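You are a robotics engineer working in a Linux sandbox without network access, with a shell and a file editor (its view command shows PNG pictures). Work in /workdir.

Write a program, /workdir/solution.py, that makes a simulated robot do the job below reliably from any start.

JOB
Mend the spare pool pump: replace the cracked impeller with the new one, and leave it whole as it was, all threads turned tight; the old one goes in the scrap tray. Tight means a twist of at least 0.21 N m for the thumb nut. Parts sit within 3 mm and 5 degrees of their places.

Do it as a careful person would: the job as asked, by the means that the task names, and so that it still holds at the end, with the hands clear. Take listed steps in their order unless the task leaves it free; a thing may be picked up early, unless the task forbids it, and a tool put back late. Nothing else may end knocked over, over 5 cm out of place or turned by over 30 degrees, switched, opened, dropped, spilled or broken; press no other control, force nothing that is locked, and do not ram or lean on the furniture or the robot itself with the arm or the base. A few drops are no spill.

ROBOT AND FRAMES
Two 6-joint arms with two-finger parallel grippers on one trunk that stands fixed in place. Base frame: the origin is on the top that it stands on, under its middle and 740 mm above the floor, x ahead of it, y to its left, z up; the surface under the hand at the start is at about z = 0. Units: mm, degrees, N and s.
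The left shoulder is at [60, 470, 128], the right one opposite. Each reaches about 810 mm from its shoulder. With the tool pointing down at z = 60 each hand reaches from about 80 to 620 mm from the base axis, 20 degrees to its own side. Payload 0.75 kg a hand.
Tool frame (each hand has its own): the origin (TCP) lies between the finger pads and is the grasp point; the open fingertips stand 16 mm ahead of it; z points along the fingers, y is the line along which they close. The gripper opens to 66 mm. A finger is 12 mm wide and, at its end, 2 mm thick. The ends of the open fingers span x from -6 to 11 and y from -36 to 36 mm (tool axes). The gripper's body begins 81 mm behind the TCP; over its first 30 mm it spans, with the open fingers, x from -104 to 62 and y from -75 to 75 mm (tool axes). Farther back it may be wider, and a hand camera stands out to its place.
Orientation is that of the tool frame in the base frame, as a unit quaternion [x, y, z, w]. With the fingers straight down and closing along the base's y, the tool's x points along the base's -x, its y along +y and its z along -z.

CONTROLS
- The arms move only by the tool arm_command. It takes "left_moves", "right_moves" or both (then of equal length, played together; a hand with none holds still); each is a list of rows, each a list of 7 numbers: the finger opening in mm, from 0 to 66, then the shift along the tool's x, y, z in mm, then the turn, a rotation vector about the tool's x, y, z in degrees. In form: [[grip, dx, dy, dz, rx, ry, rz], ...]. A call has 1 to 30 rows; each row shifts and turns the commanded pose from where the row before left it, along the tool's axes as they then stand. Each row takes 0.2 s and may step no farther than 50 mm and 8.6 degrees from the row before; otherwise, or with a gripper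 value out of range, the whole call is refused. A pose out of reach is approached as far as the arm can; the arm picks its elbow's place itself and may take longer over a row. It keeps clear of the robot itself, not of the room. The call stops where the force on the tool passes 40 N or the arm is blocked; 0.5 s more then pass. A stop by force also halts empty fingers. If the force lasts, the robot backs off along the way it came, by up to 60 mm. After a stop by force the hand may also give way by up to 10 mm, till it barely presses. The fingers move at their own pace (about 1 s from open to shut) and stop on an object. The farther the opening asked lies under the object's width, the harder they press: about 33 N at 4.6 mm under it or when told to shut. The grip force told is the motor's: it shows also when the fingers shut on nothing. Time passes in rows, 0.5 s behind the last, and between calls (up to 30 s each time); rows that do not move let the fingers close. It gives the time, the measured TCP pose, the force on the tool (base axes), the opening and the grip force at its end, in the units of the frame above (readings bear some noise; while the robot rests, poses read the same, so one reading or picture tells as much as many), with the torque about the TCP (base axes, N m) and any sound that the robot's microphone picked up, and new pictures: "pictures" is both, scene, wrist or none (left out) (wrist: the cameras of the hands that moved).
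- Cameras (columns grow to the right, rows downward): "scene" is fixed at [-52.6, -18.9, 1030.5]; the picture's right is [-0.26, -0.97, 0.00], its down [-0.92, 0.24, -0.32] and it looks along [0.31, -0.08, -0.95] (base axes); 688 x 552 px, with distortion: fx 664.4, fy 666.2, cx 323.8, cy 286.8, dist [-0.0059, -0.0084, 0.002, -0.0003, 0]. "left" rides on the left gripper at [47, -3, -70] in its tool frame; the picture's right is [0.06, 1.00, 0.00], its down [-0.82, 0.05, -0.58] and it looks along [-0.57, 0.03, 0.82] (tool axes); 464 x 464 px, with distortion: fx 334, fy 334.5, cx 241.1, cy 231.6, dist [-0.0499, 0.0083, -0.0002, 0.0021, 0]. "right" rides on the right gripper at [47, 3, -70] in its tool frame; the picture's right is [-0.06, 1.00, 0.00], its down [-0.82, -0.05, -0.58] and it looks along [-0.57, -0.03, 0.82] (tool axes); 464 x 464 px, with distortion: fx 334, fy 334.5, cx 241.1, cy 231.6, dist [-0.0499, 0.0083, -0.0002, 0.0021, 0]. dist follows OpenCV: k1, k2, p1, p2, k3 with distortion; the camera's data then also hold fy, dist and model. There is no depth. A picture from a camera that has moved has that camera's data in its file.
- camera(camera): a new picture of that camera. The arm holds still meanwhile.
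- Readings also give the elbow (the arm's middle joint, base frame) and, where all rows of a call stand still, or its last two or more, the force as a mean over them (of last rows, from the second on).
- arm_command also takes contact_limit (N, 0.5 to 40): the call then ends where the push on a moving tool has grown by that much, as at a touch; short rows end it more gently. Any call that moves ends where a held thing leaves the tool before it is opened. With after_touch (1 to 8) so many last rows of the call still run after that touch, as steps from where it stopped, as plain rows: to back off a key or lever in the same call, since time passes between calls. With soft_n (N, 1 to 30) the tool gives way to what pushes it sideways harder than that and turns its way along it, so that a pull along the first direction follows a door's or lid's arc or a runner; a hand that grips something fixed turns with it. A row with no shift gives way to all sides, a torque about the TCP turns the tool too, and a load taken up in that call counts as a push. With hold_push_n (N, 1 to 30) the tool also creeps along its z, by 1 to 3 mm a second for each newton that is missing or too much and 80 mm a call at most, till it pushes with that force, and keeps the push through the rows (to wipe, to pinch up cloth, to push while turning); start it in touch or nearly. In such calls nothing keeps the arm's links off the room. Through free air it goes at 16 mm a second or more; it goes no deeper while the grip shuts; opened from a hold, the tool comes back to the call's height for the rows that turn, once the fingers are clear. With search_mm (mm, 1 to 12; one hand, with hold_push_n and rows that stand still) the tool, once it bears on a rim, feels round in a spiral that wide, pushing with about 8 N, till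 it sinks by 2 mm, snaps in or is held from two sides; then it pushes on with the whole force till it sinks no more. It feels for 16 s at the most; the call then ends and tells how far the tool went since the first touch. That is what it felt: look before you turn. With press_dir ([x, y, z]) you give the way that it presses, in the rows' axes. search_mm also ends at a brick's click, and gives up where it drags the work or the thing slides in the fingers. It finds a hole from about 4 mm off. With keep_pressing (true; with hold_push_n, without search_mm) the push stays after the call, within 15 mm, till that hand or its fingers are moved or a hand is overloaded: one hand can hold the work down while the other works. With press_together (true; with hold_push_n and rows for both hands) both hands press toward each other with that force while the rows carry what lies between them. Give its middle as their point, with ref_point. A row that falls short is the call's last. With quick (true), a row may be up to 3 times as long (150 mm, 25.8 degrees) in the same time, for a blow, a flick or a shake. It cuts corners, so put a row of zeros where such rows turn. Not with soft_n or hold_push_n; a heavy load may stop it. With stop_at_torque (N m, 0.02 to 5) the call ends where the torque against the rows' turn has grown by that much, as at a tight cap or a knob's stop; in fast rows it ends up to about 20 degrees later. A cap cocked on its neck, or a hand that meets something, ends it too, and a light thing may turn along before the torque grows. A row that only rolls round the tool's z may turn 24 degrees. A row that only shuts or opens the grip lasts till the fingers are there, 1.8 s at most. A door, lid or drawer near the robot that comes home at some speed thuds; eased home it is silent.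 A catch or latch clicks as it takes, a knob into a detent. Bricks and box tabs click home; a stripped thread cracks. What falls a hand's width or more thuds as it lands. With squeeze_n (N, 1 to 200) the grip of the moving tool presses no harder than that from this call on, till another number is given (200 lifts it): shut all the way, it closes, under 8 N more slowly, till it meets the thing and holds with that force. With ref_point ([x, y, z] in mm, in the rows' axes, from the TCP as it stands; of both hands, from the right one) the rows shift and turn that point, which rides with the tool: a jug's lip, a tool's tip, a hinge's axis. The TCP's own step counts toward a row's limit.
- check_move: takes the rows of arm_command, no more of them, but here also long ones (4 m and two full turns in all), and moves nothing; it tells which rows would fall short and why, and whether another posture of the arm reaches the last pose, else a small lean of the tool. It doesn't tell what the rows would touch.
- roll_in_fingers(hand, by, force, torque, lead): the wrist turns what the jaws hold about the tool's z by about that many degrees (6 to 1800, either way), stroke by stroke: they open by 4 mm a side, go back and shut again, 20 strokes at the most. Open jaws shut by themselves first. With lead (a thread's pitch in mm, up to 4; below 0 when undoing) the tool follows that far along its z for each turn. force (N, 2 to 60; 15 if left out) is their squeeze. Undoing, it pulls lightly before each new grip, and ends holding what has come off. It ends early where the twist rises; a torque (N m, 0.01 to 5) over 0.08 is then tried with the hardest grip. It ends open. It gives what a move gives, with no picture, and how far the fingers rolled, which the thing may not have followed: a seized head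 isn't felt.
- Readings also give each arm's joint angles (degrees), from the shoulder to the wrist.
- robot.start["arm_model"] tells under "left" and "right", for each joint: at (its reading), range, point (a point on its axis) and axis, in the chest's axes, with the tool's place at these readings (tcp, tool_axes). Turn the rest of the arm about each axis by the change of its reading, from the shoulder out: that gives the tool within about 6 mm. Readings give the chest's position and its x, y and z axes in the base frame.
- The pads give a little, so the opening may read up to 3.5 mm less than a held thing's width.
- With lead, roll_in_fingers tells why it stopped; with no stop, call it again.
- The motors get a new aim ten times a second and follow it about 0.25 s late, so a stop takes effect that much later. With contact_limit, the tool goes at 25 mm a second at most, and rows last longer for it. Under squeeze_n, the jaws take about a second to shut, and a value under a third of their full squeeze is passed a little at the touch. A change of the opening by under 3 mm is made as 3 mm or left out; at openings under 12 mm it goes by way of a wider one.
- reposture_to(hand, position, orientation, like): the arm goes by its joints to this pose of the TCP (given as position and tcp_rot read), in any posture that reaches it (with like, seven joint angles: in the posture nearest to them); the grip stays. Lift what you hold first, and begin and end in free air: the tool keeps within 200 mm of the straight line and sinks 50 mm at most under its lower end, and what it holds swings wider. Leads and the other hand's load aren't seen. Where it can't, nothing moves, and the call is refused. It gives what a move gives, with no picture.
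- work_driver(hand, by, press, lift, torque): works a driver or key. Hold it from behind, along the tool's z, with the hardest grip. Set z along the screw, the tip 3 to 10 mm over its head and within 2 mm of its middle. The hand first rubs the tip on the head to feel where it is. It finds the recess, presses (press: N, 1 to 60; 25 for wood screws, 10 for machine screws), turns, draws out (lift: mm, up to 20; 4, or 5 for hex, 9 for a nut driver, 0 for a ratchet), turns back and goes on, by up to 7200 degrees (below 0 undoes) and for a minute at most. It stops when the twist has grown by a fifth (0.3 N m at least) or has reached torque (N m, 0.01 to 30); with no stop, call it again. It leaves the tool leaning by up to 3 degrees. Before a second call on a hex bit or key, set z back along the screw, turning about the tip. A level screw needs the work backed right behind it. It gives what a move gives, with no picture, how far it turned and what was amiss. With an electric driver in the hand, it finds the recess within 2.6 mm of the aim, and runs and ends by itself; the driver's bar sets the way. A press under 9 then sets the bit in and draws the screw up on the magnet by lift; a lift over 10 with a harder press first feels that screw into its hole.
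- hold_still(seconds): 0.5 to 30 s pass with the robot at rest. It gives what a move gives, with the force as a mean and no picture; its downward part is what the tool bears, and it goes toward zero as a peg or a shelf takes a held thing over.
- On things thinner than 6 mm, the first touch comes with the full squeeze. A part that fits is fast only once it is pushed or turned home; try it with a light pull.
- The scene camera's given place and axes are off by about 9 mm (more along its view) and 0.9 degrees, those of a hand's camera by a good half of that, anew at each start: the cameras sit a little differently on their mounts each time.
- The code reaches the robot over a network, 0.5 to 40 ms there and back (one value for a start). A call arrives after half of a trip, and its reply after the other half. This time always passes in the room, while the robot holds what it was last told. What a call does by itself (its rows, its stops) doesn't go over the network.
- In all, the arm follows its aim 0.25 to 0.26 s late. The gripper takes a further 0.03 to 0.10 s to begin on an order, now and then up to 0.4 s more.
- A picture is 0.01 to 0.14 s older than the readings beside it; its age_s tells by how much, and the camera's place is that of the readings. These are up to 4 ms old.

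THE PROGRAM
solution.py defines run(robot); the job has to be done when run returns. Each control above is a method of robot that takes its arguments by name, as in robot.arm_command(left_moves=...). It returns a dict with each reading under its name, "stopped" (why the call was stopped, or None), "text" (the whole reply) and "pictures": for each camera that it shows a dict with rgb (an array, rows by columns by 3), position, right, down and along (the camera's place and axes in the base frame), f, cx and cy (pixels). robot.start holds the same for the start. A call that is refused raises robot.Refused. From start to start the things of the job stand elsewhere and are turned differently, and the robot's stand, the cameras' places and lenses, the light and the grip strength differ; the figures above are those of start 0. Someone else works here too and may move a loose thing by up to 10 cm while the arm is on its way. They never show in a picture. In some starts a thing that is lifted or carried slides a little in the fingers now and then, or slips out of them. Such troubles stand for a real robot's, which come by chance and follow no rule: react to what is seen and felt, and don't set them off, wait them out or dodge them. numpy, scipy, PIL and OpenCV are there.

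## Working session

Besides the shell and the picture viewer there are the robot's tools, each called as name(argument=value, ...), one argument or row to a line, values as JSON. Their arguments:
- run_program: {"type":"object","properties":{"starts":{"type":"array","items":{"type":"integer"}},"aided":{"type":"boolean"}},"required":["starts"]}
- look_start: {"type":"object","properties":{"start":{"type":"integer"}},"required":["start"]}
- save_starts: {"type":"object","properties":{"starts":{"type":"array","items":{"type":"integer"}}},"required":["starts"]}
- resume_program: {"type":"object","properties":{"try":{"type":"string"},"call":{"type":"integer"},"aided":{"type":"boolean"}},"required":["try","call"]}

Start 0 reads:
time: 0.0
left_position: [250.8, 145.0, 359.9]
left_tcp_rot: [0.001, 1.0, 0.008, -0.004]
left_ft_force: [-0.1, -0.3, -0.1]
left_torque: [0.05, 0.04, -0.02]
left_grip_width: 66.0
left_grip_force: 0.0
left_joint angles: [59.6, 12.1, 0.0, 47.7, 0.0, 121.2, 59.4]
left_elbow: [121.0, 365.1, 409.1]
right_position: [300.8, -469.6, 324.3]
right_tcp_rot: [0.0, 1.0, 0.0, -0.007]
right_ft_force: [0.7, -0.5, -0.8]
right_torque: [0.04, 0.02, 0.02]
right_grip_width: 66.0
right_grip_force: 0.0
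right_joint angles: [0.1, -19.1, 0.0, 91.0, 0.0, 108.9, 0.0]
right_elbow: [18.0, -470.0, 430.8]
chest position: [0.1, 0.0, 127.9]
chest axes: [[1.0, 0.0, 0.0], [0.0, 1.0, 0.0], [0.0, 0.0, 1.0]]
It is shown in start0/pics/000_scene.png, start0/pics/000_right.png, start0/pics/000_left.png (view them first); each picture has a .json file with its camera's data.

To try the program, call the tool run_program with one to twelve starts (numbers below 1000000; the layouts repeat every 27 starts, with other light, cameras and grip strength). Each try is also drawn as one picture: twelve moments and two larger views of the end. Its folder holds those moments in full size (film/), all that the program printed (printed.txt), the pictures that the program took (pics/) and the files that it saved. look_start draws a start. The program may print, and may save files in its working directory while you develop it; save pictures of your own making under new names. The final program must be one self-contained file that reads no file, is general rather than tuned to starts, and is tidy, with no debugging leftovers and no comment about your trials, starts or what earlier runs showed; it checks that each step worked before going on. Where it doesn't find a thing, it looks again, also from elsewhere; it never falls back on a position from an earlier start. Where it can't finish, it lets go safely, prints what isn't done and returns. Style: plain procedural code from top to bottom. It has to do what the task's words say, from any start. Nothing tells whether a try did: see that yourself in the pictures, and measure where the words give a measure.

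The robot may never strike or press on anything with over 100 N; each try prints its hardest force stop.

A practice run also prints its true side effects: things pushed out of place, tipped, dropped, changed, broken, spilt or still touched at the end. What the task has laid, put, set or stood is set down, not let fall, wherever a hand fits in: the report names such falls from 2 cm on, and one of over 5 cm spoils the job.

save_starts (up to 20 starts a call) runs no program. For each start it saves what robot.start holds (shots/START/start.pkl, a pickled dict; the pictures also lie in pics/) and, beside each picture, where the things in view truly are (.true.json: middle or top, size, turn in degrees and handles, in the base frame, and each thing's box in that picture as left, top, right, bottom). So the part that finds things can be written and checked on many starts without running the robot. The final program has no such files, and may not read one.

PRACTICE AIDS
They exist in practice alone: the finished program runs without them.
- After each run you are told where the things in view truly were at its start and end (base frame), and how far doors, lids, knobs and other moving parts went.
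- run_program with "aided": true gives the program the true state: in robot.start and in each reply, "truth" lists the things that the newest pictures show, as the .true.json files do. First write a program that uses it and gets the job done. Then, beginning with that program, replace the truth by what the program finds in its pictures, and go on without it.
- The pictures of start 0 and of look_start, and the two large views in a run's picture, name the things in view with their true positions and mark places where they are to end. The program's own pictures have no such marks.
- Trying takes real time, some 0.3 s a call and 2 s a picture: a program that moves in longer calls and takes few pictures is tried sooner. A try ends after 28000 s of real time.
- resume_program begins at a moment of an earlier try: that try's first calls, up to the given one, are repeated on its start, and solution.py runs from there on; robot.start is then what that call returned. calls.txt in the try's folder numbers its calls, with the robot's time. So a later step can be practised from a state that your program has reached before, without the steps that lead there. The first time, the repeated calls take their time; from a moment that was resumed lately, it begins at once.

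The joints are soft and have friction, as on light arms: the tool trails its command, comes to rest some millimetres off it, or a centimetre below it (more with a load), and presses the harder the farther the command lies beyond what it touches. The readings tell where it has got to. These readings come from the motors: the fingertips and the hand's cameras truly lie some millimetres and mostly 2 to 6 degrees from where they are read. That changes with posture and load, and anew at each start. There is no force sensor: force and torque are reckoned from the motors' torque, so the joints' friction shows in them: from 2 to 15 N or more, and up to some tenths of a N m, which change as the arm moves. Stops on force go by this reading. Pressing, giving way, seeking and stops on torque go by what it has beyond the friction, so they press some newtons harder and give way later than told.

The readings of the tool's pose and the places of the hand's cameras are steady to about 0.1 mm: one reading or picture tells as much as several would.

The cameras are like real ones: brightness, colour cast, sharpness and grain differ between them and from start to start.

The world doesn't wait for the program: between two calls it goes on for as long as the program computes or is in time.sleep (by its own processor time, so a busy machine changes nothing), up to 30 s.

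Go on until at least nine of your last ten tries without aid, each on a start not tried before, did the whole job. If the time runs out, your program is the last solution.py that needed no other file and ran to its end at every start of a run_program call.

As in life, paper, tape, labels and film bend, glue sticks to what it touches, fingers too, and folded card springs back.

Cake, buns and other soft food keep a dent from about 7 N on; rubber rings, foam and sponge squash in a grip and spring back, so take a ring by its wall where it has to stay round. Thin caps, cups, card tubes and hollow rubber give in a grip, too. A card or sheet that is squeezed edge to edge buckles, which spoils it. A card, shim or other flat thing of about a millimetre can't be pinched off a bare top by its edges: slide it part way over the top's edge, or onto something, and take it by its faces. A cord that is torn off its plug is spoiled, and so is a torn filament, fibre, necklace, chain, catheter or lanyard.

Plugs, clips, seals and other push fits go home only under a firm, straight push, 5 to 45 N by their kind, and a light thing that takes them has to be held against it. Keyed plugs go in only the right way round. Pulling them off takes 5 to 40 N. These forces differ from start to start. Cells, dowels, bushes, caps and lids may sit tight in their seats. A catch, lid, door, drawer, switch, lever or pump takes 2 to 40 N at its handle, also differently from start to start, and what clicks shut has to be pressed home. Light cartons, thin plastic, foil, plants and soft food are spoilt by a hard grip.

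```bash
cd /workdir; ls -laR . | head -50; cat start0/pics/*.json; nproc; free -g; python3 -c "import cv2,scipy,numpy;print(cv2.__version__,scipy.__version__,numpy.__version__)"
```

```text
.:
total 16
drwxr-xr-x  4 agent agent 4096 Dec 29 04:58 .
drwxr-xr-x 22 root  root  4096 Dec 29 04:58 ..
drwxr-xr-x  2 agent agent 4096 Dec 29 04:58 pics
drwxr-xr-x  3 agent agent 4096 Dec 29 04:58 start0

./pics:
total 8
drwxr-xr-x 2 agent agent 4096 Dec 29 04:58 .
drwxr-xr-x 4 agent agent 4096 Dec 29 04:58 ..

./start0:
total 12
drwxr-xr-x 3 agent agent 4096 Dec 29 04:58 .
drwxr-xr-x 4 agent agent 4096 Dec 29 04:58 ..
drwxr-xr-x 2 agent agent 4096 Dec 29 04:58 pics

./start0/pics:
total 1160
drwxr-xr-x 2 agent agent   4096 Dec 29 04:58 .
drwxr-xr-x 3 agent agent   4096 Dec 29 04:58 ..
-rw-r--r-- 1 agent agent    273 Jan  1  1970 000_left.json
-rw-r--r-- 1 agent agent 317244 Jan  1  1970 000_left.png
-rw-r--r-- 1 agent agent    275 Jan  1  1970 000_right.json
-rw-r--r-- 1 agent agent 332914 Jan  1  1970 000_right.png
-rw-r--r-- 1 agent agent    276 Jan  1  1970 000_scene.json
-rw-r--r-- 1 agent agent 510829 Jan  1  1970 000_scene.png
{"position": [204.2, 141.4, 430.7], "right": [-0.0574, 0.9982, 0.018], "down": [0.8217, 0.0371, 0.5686], "along": [0.5669, 0.0474, -0.8224], "f": 334.0, "cx": 241.1, "cy": 231.6, "fy": 334.5, "dist": [-0.0499, 0.0083, -0.0002, 0.0021, 0], "model": "radial", "age_s": 0.045}{"position": [254.9, -467.1, 394.6], "right": [0.0595, 0.9982, 0.0006], "down": [0.8248, -0.0495, 0.5633], "along": [0.5623, -0.033, -0.8263], "f": 334.0, "cx": 241.1, "cy": 231.6, "fy": 334.5, "dist": [-0.0499, 0.0083, -0.0002, 0.0021, 0], "model": "radial", "age_s": 0.033}{"position": [-52.6, -18.9, 1030.5], "right": [-0.2576, -0.9662, 0.0], "down": [-0.9161, 0.2442, -0.3179], "along":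 [0.3072, -0.0819, -0.9481], "f": 664.4, "cx": 323.8, "cy": 286.8, "fy": 666.2, "dist": [-0.0059, -0.0084, 0.002, -0.0003, 0], "model": "radial", "age_s": 0.035}2
               total        used        free      shared  buff/cache   available
Mem:               3           0           3           0           0           3
Swap:              0           0           0
4.12.0 1.16.1 2.3.5
```

View /workdir/start0/pics/000_scene.png

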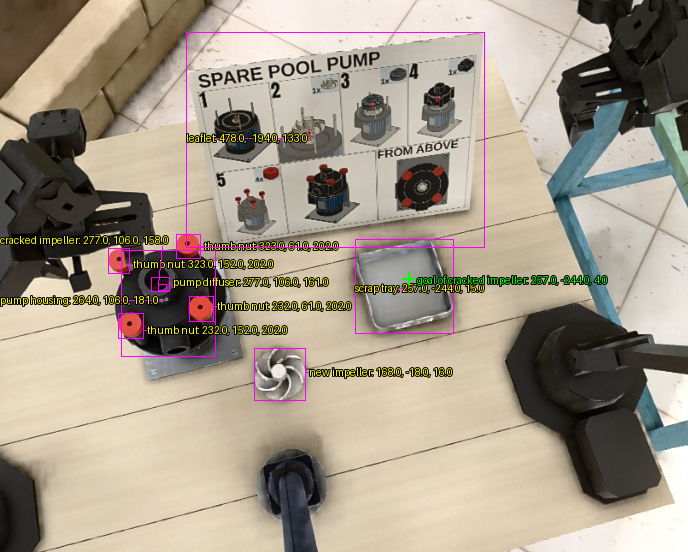

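View /workdir/start0/pics/000_right.png

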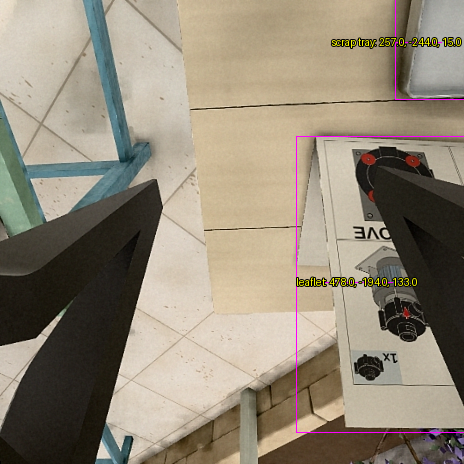

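View /workdir/start0/pics/000_left.png

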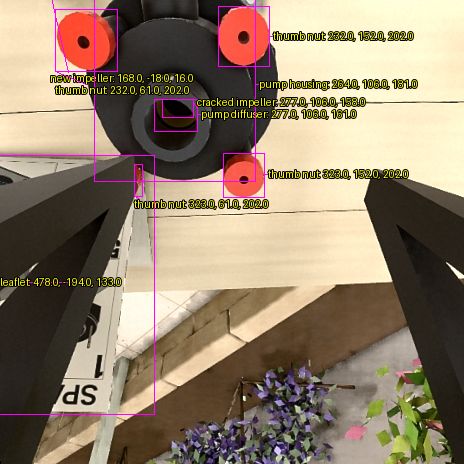

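save_starts(
  starts=[0,1,2,3,4,5,6,7,8,9,10,11,12,13,14,15,16,17,18,19],
)

```text
shots/0: start.pkl, pics/000_scene.true.json, pics/000_right.true.json, pics/000_left.true.json
shots/1: start.pkl, pics/000_scene.true.json, pics/000_right.true.json, pics/000_left.true.json
shots/2: start.pkl, pics/000_scene.true.json, pics/000_right.true.json, pics/000_left.true.json
shots/3: start.pkl, pics/000_scene.true.json, pics/000_right.true.json, pics/000_left.true.json
shots/4: start.pkl, pics/000_scene.true.json, pics/000_right.true.json, pics/000_left.true.json
shots/5: start.pkl, pics/000_scene.true.json, pics/000_right.true.json, pics/000_left.true.json
shots/6: start.pkl, pics/000_scene.true.json, pics/000_right.true.json, pics/000_left.true.json
shots/7: start.pkl, pics/000_scene.true.json, pics/000_right.true.json, pics/000_left.true.json
shots/8: start.pkl, pics/000_scene.true.json, pics/000_right.true.json, pics/000_left.true.json
shots/9: start.pkl, pics/000_scene.true.json, pics/000_right.true.json, pics/000_left.true.json
shots/10: start.pkl, pics/000_scene.true.json, pics/000_right.true.json, pics/000_left.true.json
shots/11: start.pkl, pics/000_scene.true.json, pics/000_right.true.json, pics/000_left.true.json
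shots/12: start.pkl, pics/000_scene.true.json, pics/000_right.true.json, pics/000_left.true.json
shots/13: start.pkl, pics/000_scene.true.json, pics/000_right.true.json, pics/000_left.true.json
shots/14: start.pkl, pics/000_scene.true.json, pics/000_right.true.json, pics/000_left.true.json
shots/15: start.pkl, pics/000_scene.true.json, pics/000_right.true.json, pics/000_left.true.json
shots/16: start.pkl, pics/000_scene.true.json, pics/000_right.true.json, pics/000_left.true.json
shots/17: start.pkl, pics/000_scene.true.json, pics/000_right.true.json, pics/000_left.true.json
shots/18: start.pkl, pics/000_scene.true.json, pics/000_right.true.json, pics/000_left.true.json
shots/19: start.pkl, pics/000_scene.true.json, pics/000_right.true.json, pics/000_left.true.json
```

save_starts(
  starts=[20,21,22,23,24,25,26],
)

```text
shots/20: start.pkl, pics/000_scene.true.json, pics/000_right.true.json, pics/000_left.true.json
shots/21: start.pkl, pics/000_scene.true.json, pics/000_right.true.json, pics/000_left.true.json
shots/22: start.pkl, pics/000_scene.true.json, pics/000_right.true.json, pics/000_left.true.json
shots/23: start.pkl, pics/000_scene.true.json, pics/000_right.true.json, pics/000_left.true.json
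shots/24: start.pkl, pics/000_scene.true.json, pics/000_right.true.json, pics/000_left.true.json
shots/25: start.pkl, pics/000_scene.true.json, pics/000_right.true.json, pics/000_left.true.json
shots/26: start.pkl, pics/000_scene.true.json, pics/000_right.true.json, pics/000_left.true.json
```

```bash
cd /workdir; ls -R shots/0; cat shots/0/pics/000_scene.true.json; echo; python3 -c "
import pickle,pprint
d=pickle.load(open('shots/0/start.pkl','rb'))
for k,v in d.items():
    if k=='pictures':
        for c,p in v.items(): print(c,{a:(b if a!='rgb' else b.shape) for a,b in p.items()})
    else: print(k,':',v)
"
python3 -c "
from PIL import Image
im=Image.open('shots/0/pics/000_scene.png').crop((180,25,490,255)).resize((1550,1150),Image.LANCZOS); im.save('pics/leaf0.png')
W=Image.new('RGB',(688*3,552*3))
for k in range(3):
  for i in range(9):
    W.paste(Image.open(f'shots/{k*9+i}/pics/000_scene.png'),(688*(i%3),552*(i//3)))
  W.save(f'pics/all{k}.png')
"
```

```text
shots/0:
pics
start.pkl

shots/0/pics:
000_left.json
000_left.png
000_left.true.json
000_right.json
000_right.png
000_right.true.json
000_scene.json
000_scene.png
000_scene.true.json
{"time_s": 0.0, "things": [{"name": "new impeller", "centre": [168.0, -18.0, 16.0], "size": [80.0, 80.0, 31.0], "yaw": -116.0, "tilt": 0, "foot_top_z": [0.0, 31.0], "box": [254, 348, 305, 400]}, {"name": "pump diffuser", "centre": [277.0, 106.0, 161.0], "size": [92.0, 92.0, 46.0], "yaw": -90.0, "tilt": 0, "foot_top_z": [138.0, 184.0], "box": [151, 277, 169, 291]}, {"name": "pump housing", "centre": [264.0, 106.0, 181.0], "size": [109.0, 136.0, 86.0], "yaw": -90.0, "tilt": 0, "foot_top_z": [138.0, 224.0], "box": [121, 250, 215, 356]}, {"name": "thumb nut", "centre": [232.0, 152.0, 202.0], "size": [30.0, 30.0, 19.0], "yaw": -90.0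, "tilt": 0, "foot_top_z": [192.0, 211.0], "box": [118, 313, 143, 338]}, {"name": "thumb nut", "centre": [323.0, 152.0, 202.0], "size": [30.0, 30.0, 19.0], "yaw": -90.0, "tilt": 0, "foot_top_z": [192.0, 211.0], "box": [108, 248, 129, 273]}, {"name": "thumb nut", "centre": [232.0, 61.0, 202.0], "size": [30.0, 30.0, 19.0], "yaw": -90.0, "tilt": 0, "foot_top_z": [192.0, 211.0], "box": [189, 296, 213, 321]}, {"name": "thumb nut", "centre": [323.0, 61.0, 202.0], "size": [30.0, 30.0, 19.0], "yaw": -90.0, "tilt": 0, "foot_top_z": [192.0, 211.0], "box": [176, 234, 200, 258]}, {"name": "cracked impeller", "centre": [277.0, 106.0, 158.0], "size": [80.0, 80.0, 31.0], "yaw": -90.0, "tilt": 0, "foot_top_z": [142.0, 173.0], "box": [158, 284, 166, 290]}, {"name": "spare scrap", "top": [257.0, -244.0, 4.0], "size": [124.0, 124.0], "yaw": -90.0}, {"name": "scrap tray", "centre": [257.0, -244.0, 15.0], "size": [130.0, 130.0, 30.0], "yaw": -90.0, "tilt": 0, "foot_top_z": [0.0, 30.0], "box": [355, 239, 453, 333]}, {"name": "leaflet", "centre": [478.0, -194.0, 133.0], "size": [420.0, 193.0, 265.0], "yaw": -95.0, "tilt": 0, "foot_top_z": [0.0, 265.0], "box": [186, 32, 484, 247]}]}
stopped : None
text : time: 0.0
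left_position: [250.8, 145.0, 359.9]
left_tcp_rot: [0.001, 1.0, 0.008, -0.004]
left_ft_force: [-0.1, -0.3, -0.1]
left_torque: [0.05, 0.04, -0.02]
left_grip_width: 66.0
left_grip_force: 0.0
left_joint angles: [59.6, 12.1, 0.0, 47.7, 0.0, 121.2, 59.4]
left_elbow: [121.0, 365.1, 409.1]
right_position: [300.8, -469.6, 324.3]
right_tcp_rot: [0.0, 1.0, 0.0, -0.007]
right_ft_force: [0.7, -0.5, -0.8]
right_torque: [0.04, 0.02, 0.02]
right_grip_width: 66.0
right_grip_force: 0.0
right_joint angles: [0.1, -19.1, 0.0, 91.0, 0.0, 108.9, 0.0]
right_elbow: [18.0, -470.0, 430.8]
chest position: [0.1, 0.0, 127.9]
chest axes: [[1.0, 0.0, 0.0], [0.0, 1.0, 0.0], [0.0, 0.0, 1.0]]
time : 0.0
left_position : [250.8, 145.0, 359.9]
left_tcp_rot : [0.001, 1.0, 0.008, -0.004]
left_ft_force : [-0.1, -0.3, -0.1]
left_torque : [0.05, 0.04, -0.02]
left_grip_width : 66.0
left_grip_force : 0.0
left_joint angles : [59.6, 12.1, 0.0, 47.7, 0.0, 121.2, 59.4]
left_elbow : [121.0, 365.1, 409.1]
right_position : [300.8, -469.6, 324.3]
right_tcp_rot : [0.0, 1.0, 0.0, -0.007]
right_ft_force : [0.7, -0.5, -0.8]
right_torque : [0.04, 0.02, 0.02]
right_grip_width : 66.0
right_grip_force : 0.0
right_joint angles : [0.1, -19.1, 0.0, 91.0, 0.0, 108.9, 0.0]
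right_elbow : [18.0, -470.0, 430.8]
chest position : [0.1, 0.0, 127.9]
chest axes : [[1.0, 0.0, 0.0], [0.0, 1.0, 0.0], [0.0, 0.0, 1.0]]
scene {'position': array([ -52.6,  -18.9, 1030.5]), 'right': array([-0.2576, -0.9662,  0.    ]), 'down': array([-0.9161,  0.2442, -0.3179]), 'along': array([ 0.3072, -0.0819, -0.9481]), 'f': 664.4, 'cx': 323.8, 'cy': 286.8, 'fy': 666.2, 'dist': array([-0.0059, -0.0084,  0.002 , -0.0003,  0.    ]), 'model': 'radial', 'age_s': 0.035, 'rgb': (552, 688, 3)}
right {'position': array([ 254.9, -467.1,  394.6]), 'right': array([5.950e-02, 9.982e-01, 6.000e-04]), 'down': array([ 0.8248, -0.0495,  0.5633]), 'along': array([ 0.5623, -0.033 , -0.8263]), 'f': 334.0, 'cx': 241.1, 'cy': 231.6, 'fy': 334.5, 'dist': array([-0.0499,  0.0083, -0.0002,  0.0021,  0.    ]), 'model': 'radial', 'age_s': 0.033, 'rgb': (464, 464, 3)}
left {'position': array([204.2, 141.4, 430.7]), 'right': array([-0.0574,  0.9982,  0.018 ]), 'down': array([0.8217, 0.0371, 0.5686]), 'along': array([ 0.5669,  0.0474, -0.8224]), 'f': 334.0, 'cx': 241.1, 'cy': 231.6, 'fy': 334.5, 'dist': array([-0.0499,  0.0083, -0.0002,  0.0021,  0.    ]), 'model': 'radial', 'age_s': 0.045, 'rgb': (464, 464, 3)}
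arm_model : {'left': {'at': [59.58, 12.12, 0.01, 47.7, -0.03, 121.23, 59.42], 'range': [[-175.0, 175.0], [-104.0, 70.0], [0.0, 0.0], [2.0, 178.0], [-175.0, 175.0], [-105.0, 126.0], [-175.0, 175.0]], 'point': [[60.0, 470.0, -48.0], [60.0, 470.0, 0.0], [60.0, 470.0, 0.0], [121.4, 365.5, 280.8], [208.9, 216.4, 381.4], [252.7, 141.9, 431.7], [251.8, 143.5, 326.9]], 'axis': [[0.0, 0.0, -1.0], [0.8623, 0.5064, 0.0], [0.0, 0.0, 0.0], [0.8623, 0.5064, 0.0], [-0.4377, 0.7454, -0.5027], [0.8622, 0.5066, 0.0004], [0.0089, -0.0161, 0.9998]], 'slides': [False, False, False, False, False, False, False], 'tcp': [251.0, 145.1, 231.9], 'tool_axes': [[-1.0, 0.0017, 0.0082], [0.0019, 0.9999, 0.016], [-0.0081, 0.0161, -0.9998]]}, 'right': {'at': [0.1, -19.08, 0.0, 91.0, -0.02, 108.91, 0.02], 'range': [[-175.0, 175.0], [-104.0, 70.0], [0.0, 0.0], [2.0, 178.0], [-175.0, 175.0], [-105.0, 126.0], [-175.0, 175.0]], 'point': [[60.0, -470.0, -48.0], [60.0, -470.0, 0.0], [60.0, -470.0, 0.0], [18.2, -470.1, 303.0], [208.4, -469.7, 365.1], [303.4, -469.6, 396.1], [301.9, -469.6, 291.4]], 'axis': [[0.0, 0.0, 1.0], [-0.0018, 1.0, 0.0], [0.0, 0.0, 0.0], [-0.0018, 1.0, 0.0], [0.9506, 0.0017, 0.3103], [-0.0017, 1.0, -0.0003], [-0.0145, -0.0003, -0.9999]], 'slides': [False, False, False, False, False, False, False], 'tcp': [300.6, -469.6, 196.4], 'tool_axes': [[-0.9999, -0.0006, 0.0137], [-0.0006, 1.0, -0.0003], [-0.0137, -0.0003, -0.9999]]}}
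```

View /workdir/pics/leaf0.png

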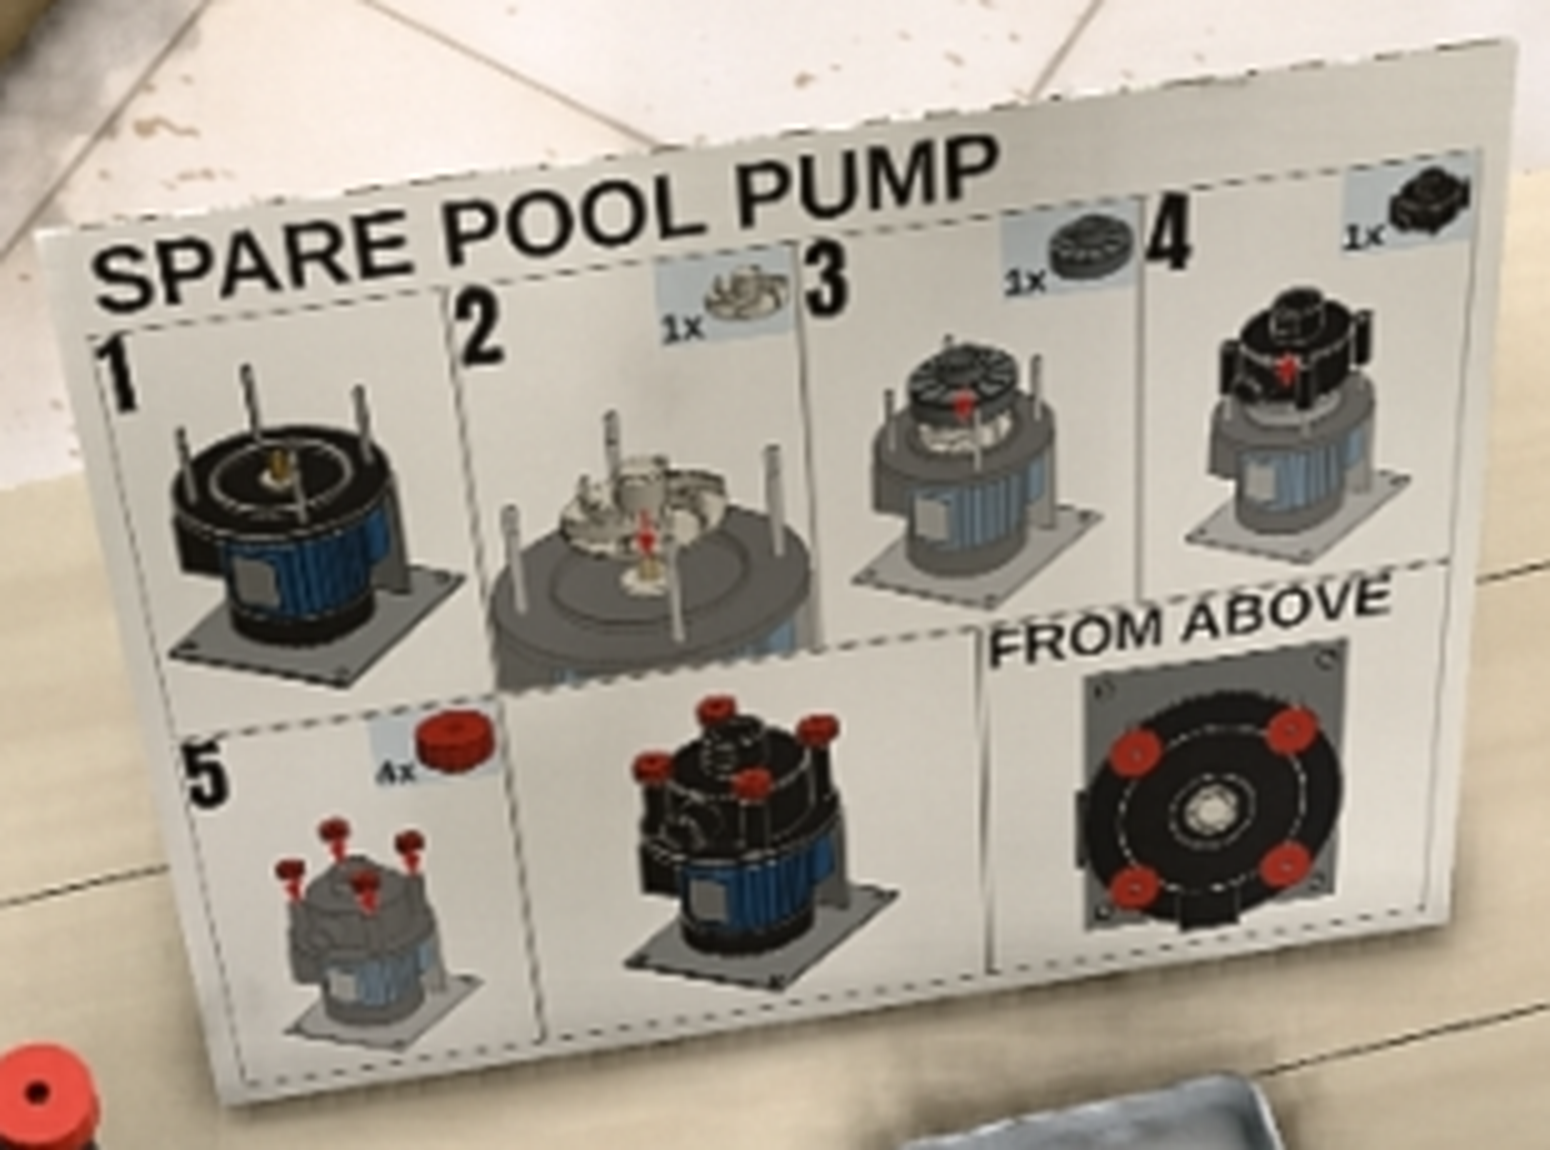

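View /workdir/pics/all0.png

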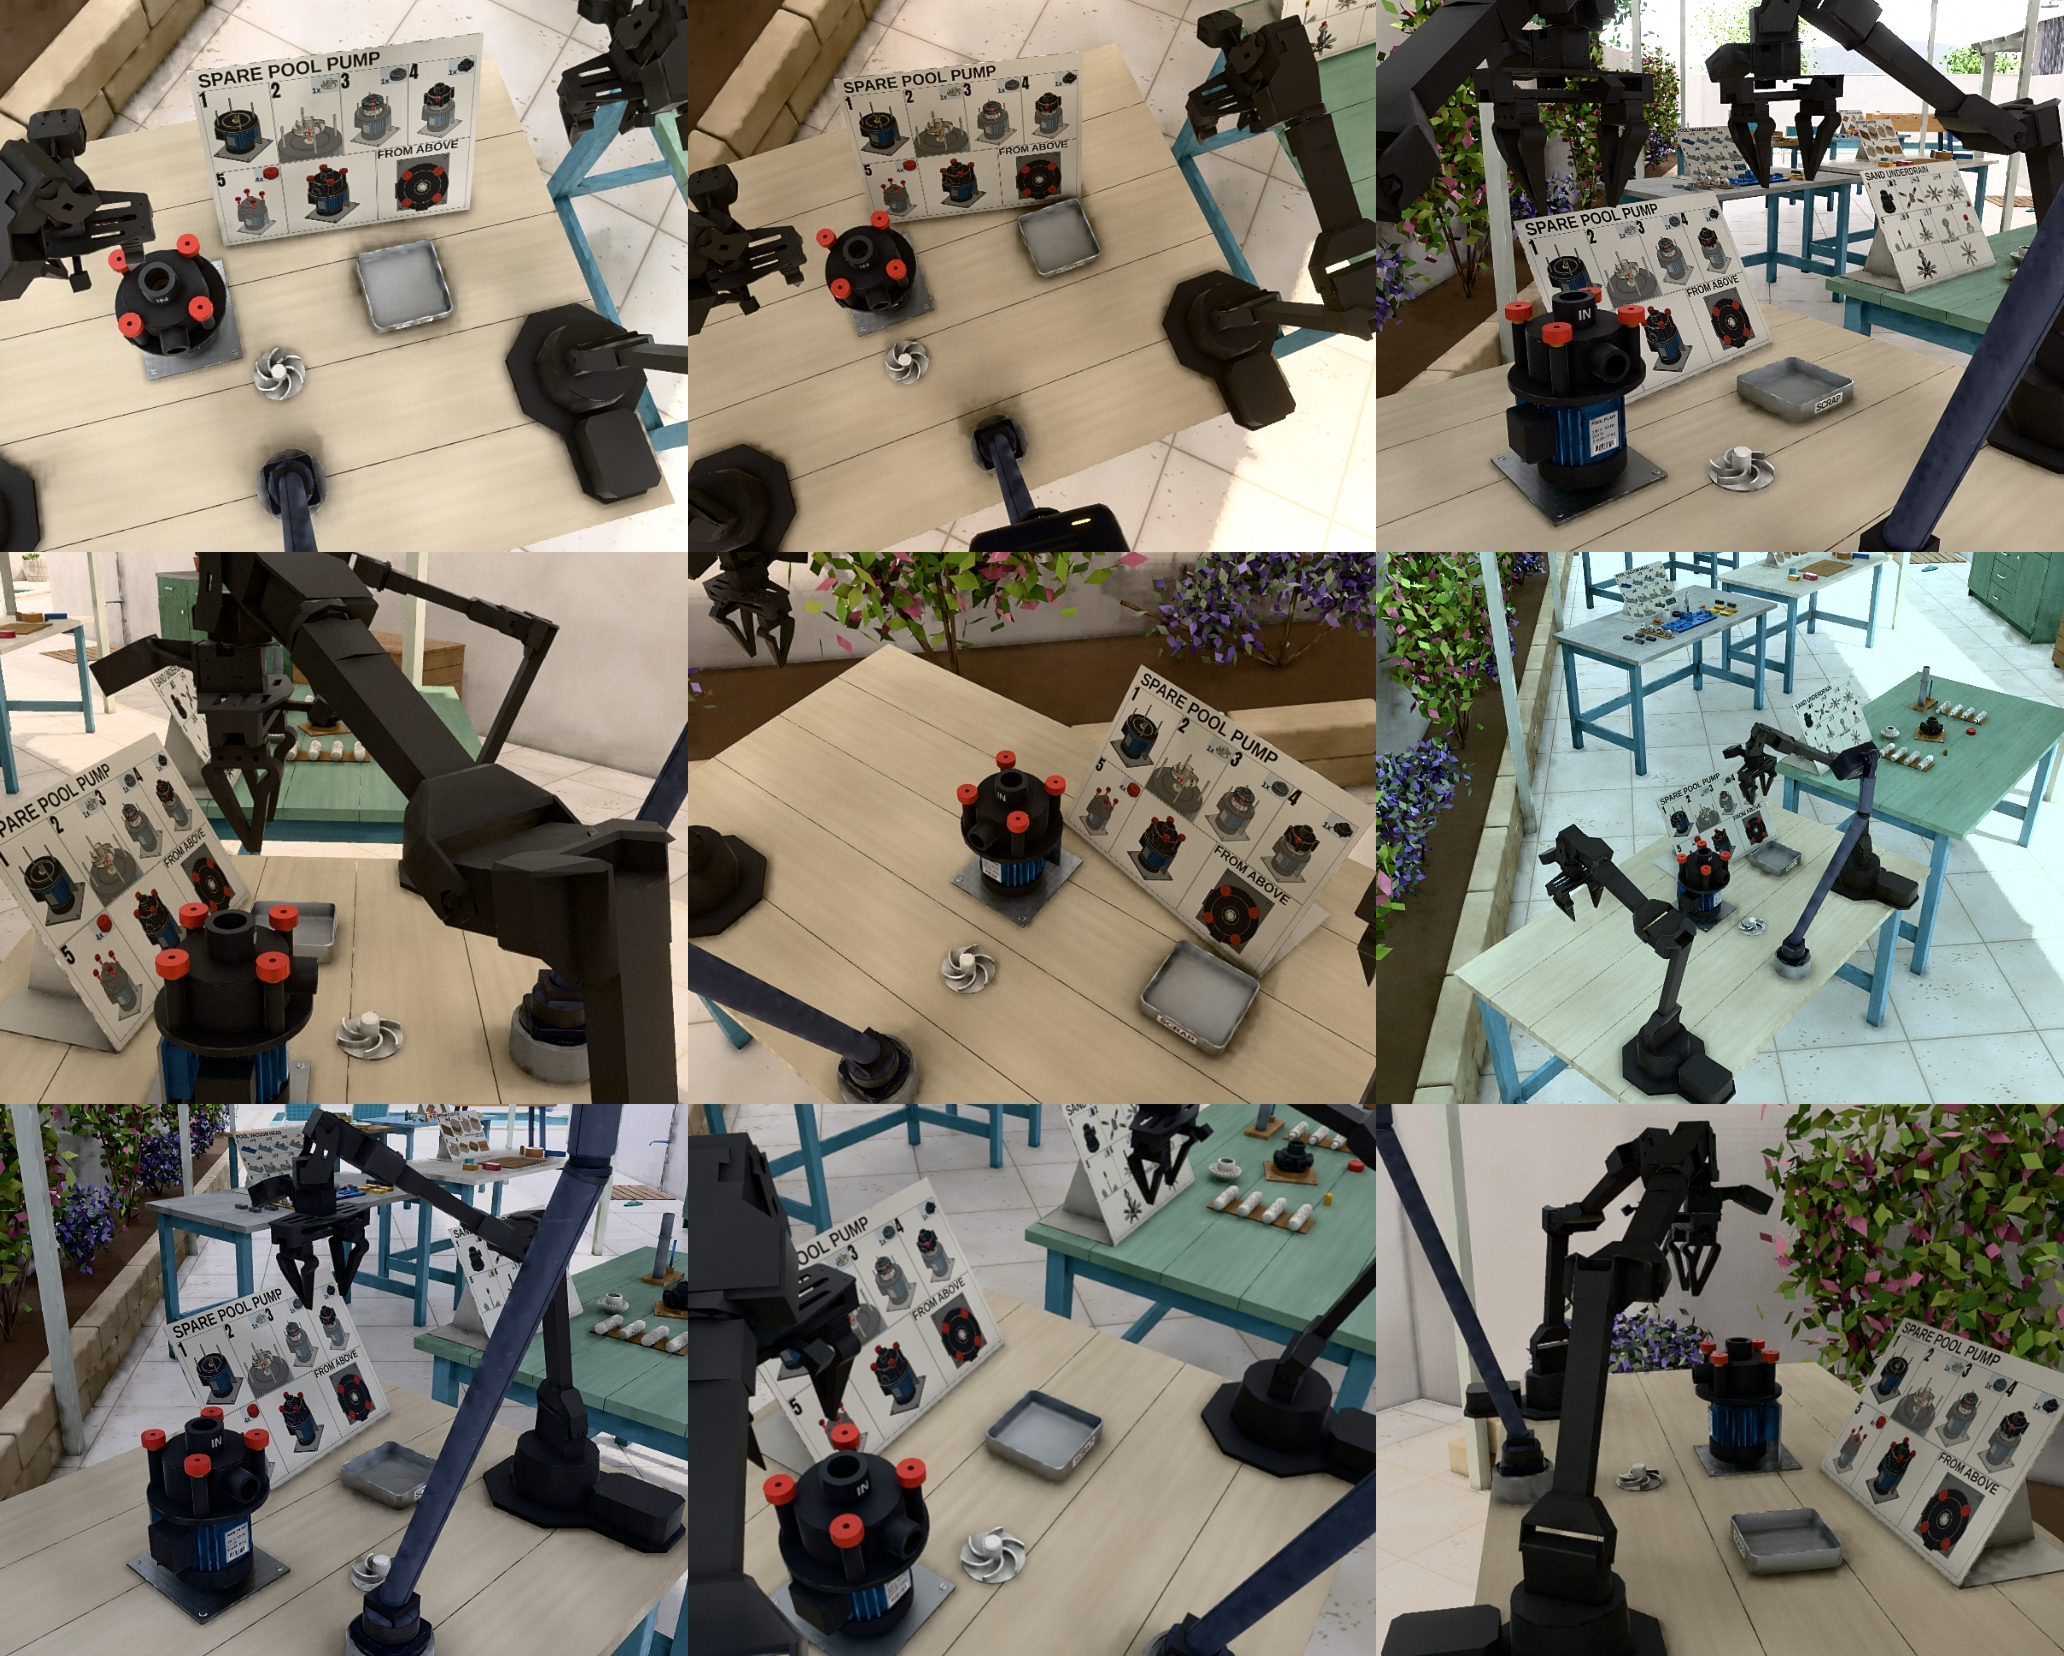

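```bash
cd /workdir; python3 -c "
import pickle,json,numpy as np
for s in range(27):
    d=pickle.load(open(f'shots/{s}/start.pkl','rb'))
    T={}
    for c in ['scene','left','right']:
        for t in json.load(open(f'shots/{s}/pics/000_{c}.true.json'))['things']:
            if 'centre' in t: T[(t['name'],tuple(t['centre']))]=t
    o=[]
    for (n,c),t in T.items():
        if n in('new impeller','pump housing','scrap tray','leaflet'): o.append(f\"{n.split()[-1][:4]} {int(c[0])},{int(c[1])},{int(c[2])} y{int(t['yaw'])}\")
    n=np.array([c for (n,c) in T if n=='thumb nut'])
    print(s,'nuts',len(n),n.mean(0),o,'L',np.round(d['left_position']),'R',np.round(d['right_position']),d['arm_model']['left']['point'][1],d['chest position'])
print(set(n for n,c in T))
"
python3 -c "
from PIL import Image
for k in (1,2):
    Image.open(f'/workdir/pics/all{k}.png').resize((1548,1242),Image.LANCZOS).save(f'/workdir/pics/all{k}s.png')"
```

```text
0 nuts 4 [277.5 106.5 202. ] ['impe 168,-18,16 y-116', 'hous 264,106,181 y-90', 'tray 257,-244,15 y-90', 'leaf 478,-194,133 y-95'] L [251. 145. 360.] R [ 301. -470.  324.] [60.0, 470.0, 0.0] [0.1, 0.0, 127.9]
1 nuts 4 [348.5 106.5 202. ] ['impe 200,110,16 y84', 'hous 334,106,181 y-90', 'tray 328,-244,15 y-90'] L [280. 219. 360.] R [ 300. -470.  324.] [60.0, 470.0, 0.0] [-0.3, 0.0, 128.0]
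2 nuts 4 [383.5  70.5 202. ] ['impe 264,-77,16 y-75', 'hous 370,71,181 y-90', 'tray 363,-279,15 y-90', 'leaf 609,-193,133 y-83'] L [259. 131. 360.] R [ 259. -129.  359.] [60.0, 470.0, 0.0] [-0.0, 0.0, 128.0]
3 nuts 4 [348.5 106.5 202. ] ['impe 212,-18,16 y155', 'hous 334,106,181 y-90', 'tray 328,-244,15 y-90', 'leaf 549,-198,133 y-103'] L [305. 181. 360.] R [ 300. -470.  324.] [60.0, 470.0, 0.0] [0.0, 0.1, 127.9]
4 nuts 4 [383.5  70.5 202. ] ['impe 203,17,16 y-28', 'hous 370,71,181 y-90', 'tray 363,-279,15 y-90'] L [300. 471. 324.] R [ 300. -470.  324.] [60.0, 470.0, 0.0] [-0.1, 0.3, 128.1]
5 nuts 4 [348.5 -35.5 202. ] ['impe 190,-68,16 y-46', 'hous 334,-35,181 y-90', 'leaf 528,-317,133 y-98', 'tray 328,-385,15 y-90'] L [301. 470. 355.] R [ 287. -207.  360.] [60.0, 470.0, 0.0] [-0.1, 0.1, 127.9]
6 nuts 4 [277.5  35.5 202. ] ['impe 111,-115,16 y162', 'hous 264,35,181 y-90', 'leaf 492,-287,133 y-82', 'tray 257,-315,15 y-90'] L [301. 469. 356.] R [ 249. -146.  360.] [60.0, 470.0, 0.0] [0.0, -0.1, 128.0]
7 nuts 4 [348.5 106.5 202. ] ['impe 268,-30,16 y-119', 'hous 334,106,181 y-90', 'tray 328,-244,15 y-90'] L [302. 185. 360.] R [ 300. -470.  324.] [60.0, 470.0, 0.0] [0.0, -0.2, 128.0]
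8 nuts 4 [383.5  70.5 202. ] ['impe 192,2,16 y160', 'hous 370,71,181 y-90', 'tray 363,-279,15 y-90'] L [252. 144. 360.] R [ 260. -126.  360.] [60.0, 470.0, 0.0] [-0.0, 0.0, 127.9]
9 nuts 4 [348.5  35.5 202. ] ['impe 146,-81,16 y54', 'hous 334,35,181 y-90', 'tray 328,-315,15 y-90', 'leaf 540,-297,133 y-75'] L [301. 471. 354.] R [ 300. -187.  360.] [60.0, 470.0, 0.0] [-0.1, -0.1, 128.0]
10 nuts 4 [348.5 106.5 202. ] ['impe 203,47,16 y132', 'hous 334,106,181 y-90', 'tray 328,-244,15 y-90'] L [258. 131. 359.] R [ 300. -470.  324.] [60.0, 470.0, 0.0] [-0.2, 0.3, 128.0]
11 nuts 4 [348.5 106.5 202. ] ['impe 192,-68,16 y140', 'hous 334,106,181 y-90', 'tray 328,-244,15 y-90', 'leaf 525,-217,133 y-77'] L [300. 471. 324.] R [ 300. -469.  324.] [60.0, 470.0, 0.0] [-0.1, 0.0, 128.0]
12 nuts 4 [383.5  70.5 202. ] ['impe 213,-21,16 y158', 'hous 370,71,181 y-90', 'tray 363,-279,15 y-90', 'leaf 583,-225,133 y-88'] L [256. 136. 360.] R [ 300. -470.  324.] [60.0, 470.0, 0.0] [-0.0, -0.1, 128.0]
13 nuts 4 [348.5 106.5 202. ] ['impe 266,-64,16 y-144', 'hous 334,106,181 y-90', 'tray 328,-244,15 y-90'] L [254. 139. 360.] R [ 300. -469.  324.] [60.0, 470.0, 0.0] [0.1, 0.2, 128.0]
14 nuts 4 [277.5 106.5 202. ] ['impe 134,-35,16 y39', 'hous 264,106,181 y-90', 'tray 257,-244,15 y-90', 'leaf 474,-154,133 y-102'] L [251. 144. 360.] R [ 300. -470.  324.] [60.0, 470.0, 0.0] [-0.1, 0.0, 128.2]
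15 nuts 4 [348.5 -35.5 202. ] ['impe 196,-232,16 y142', 'hous 334,-35,181 y-90', 'tray 328,-385,15 y-90', 'leaf 578,-341,133 y-98'] L [301. 470. 355.] R [ 285. -211.  360.] [60.0, 470.0, 0.0] [-0.2, 0.1, 128.0]
16 nuts 4 [348.5 -35.5 202. ] ['impe 193,-25,16 y27', 'hous 334,-35,181 y-90', 'tray 328,-385,15 y-90', 'leaf 588,-332,133 y-97'] L [301. 470. 355.] R [ 311. -280.  360.] [60.0, 470.0, 0.0] [0.1, 0.2, 128.0]
17 nuts 4 [348.5 106.5 202. ] ['impe 186,-24,16 y127', 'hous 334,106,181 y-90', 'tray 328,-244,15 y-90'] L [253. 143. 360.] R [ 300. -470.  324.] [60.0, 470.0, 0.0] [0.1, -0.0, 127.8]
18 nuts 4 [348.5 106.5 202. ] ['impe 252,-17,16 y-40', 'hous 334,106,181 y-90', 'tray 328,-244,15 y-90'] L [299. 191. 360.] R [ 300. -470.  324.] [60.0, 470.0, 0.0] [-0.1, -0.1, 128.0]
19 nuts 4 [348.5 106.5 202. ] ['impe 261,-7,16 y4', 'hous 334,106,181 y-90', 'tray 328,-244,15 y-90', 'leaf 556,-206,133 y-102'] L [303. 184. 360.] R [ 301. -470.  324.] [60.0, 470.0, 0.0] [0.0, -0.0, 127.9]
20 nuts 4 [348.5  35.5 202. ] ['impe 234,-92,16 y-32', 'hous 334,35,181 y-90', 'tray 328,-315,15 y-90'] L [301. 470. 353.] R [ 260. -125.  359.] [60.0, 470.0, 0.0] [-0.1, 0.0, 128.0]
21 nuts 4 [277.5  35.5 202. ] ['impe 187,-127,16 y-74', 'hous 264,35,181 y-90', 'tray 257,-315,15 y-90', 'leaf 496,-283,133 y-86'] L [301. 470. 355.] R [ 252. -142.  360.] [60.0, 470.0, 0.0] [-0.0, 0.1, 128.0]
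22 nuts 4 [348.5 -35.5 202. ] ['impe 154,-252,16 y-21', 'hous 334,-35,181 y-90', 'tray 328,-385,15 y-90', 'leaf 564,-353,133 y-83'] L [301. 470. 356.] R [ 294. -299.  360.] [60.0, 470.0, 0.0] [-0.1, -0.0, 128.0]
23 nuts 4 [348.5  35.5 202. ] ['impe 185,160,16 y-172', 'hous 334,35,181 y-90', 'leaf 578,-282,133 y-93', 'tray 201,-197,15 y-150'] L [300. 469. 324.] R [ 300. -469.  324.] [60.0, 470.0, 0.0] [0.1, 0.1, 128.1]
24 nuts 4 [277.5  35.5 202. ] ['impe 134,-64,16 y-158', 'hous 264,35,181 y-90', 'tray 257,-315,15 y-90', 'leaf 498,-201,133 y-86'] L [300. 471. 324.] R [ 300. -470.  324.] [60.0, 470.0, 0.0] [0.0, -0.1, 128.0]
25 nuts 4 [348.5 106.5 202. ] ['impe 196,-21,16 y24', 'hous 334,106,181 y-90', 'tray 328,-244,15 y-90', 'leaf 547,-176,133 y-107'] L [252. 143. 360.] R [ 300. -469.  324.] [60.0, 470.0, 0.0] [0.1, -0.1, 127.9]
26 nuts 4 [348.5 106.5 202. ] ['impe 167,-56,16 y142', 'hous 334,106,181 y-90', 'tray 328,-244,15 y-90'] L [260. 129. 359.] R [ 300. -470.  324.] [60.0, 470.0, 0.0] [0.1, -0.0, 128.1]
{'scrap tray', 'pump diffuser', 'new impeller', 'thumb nut', 'pump housing'}
```

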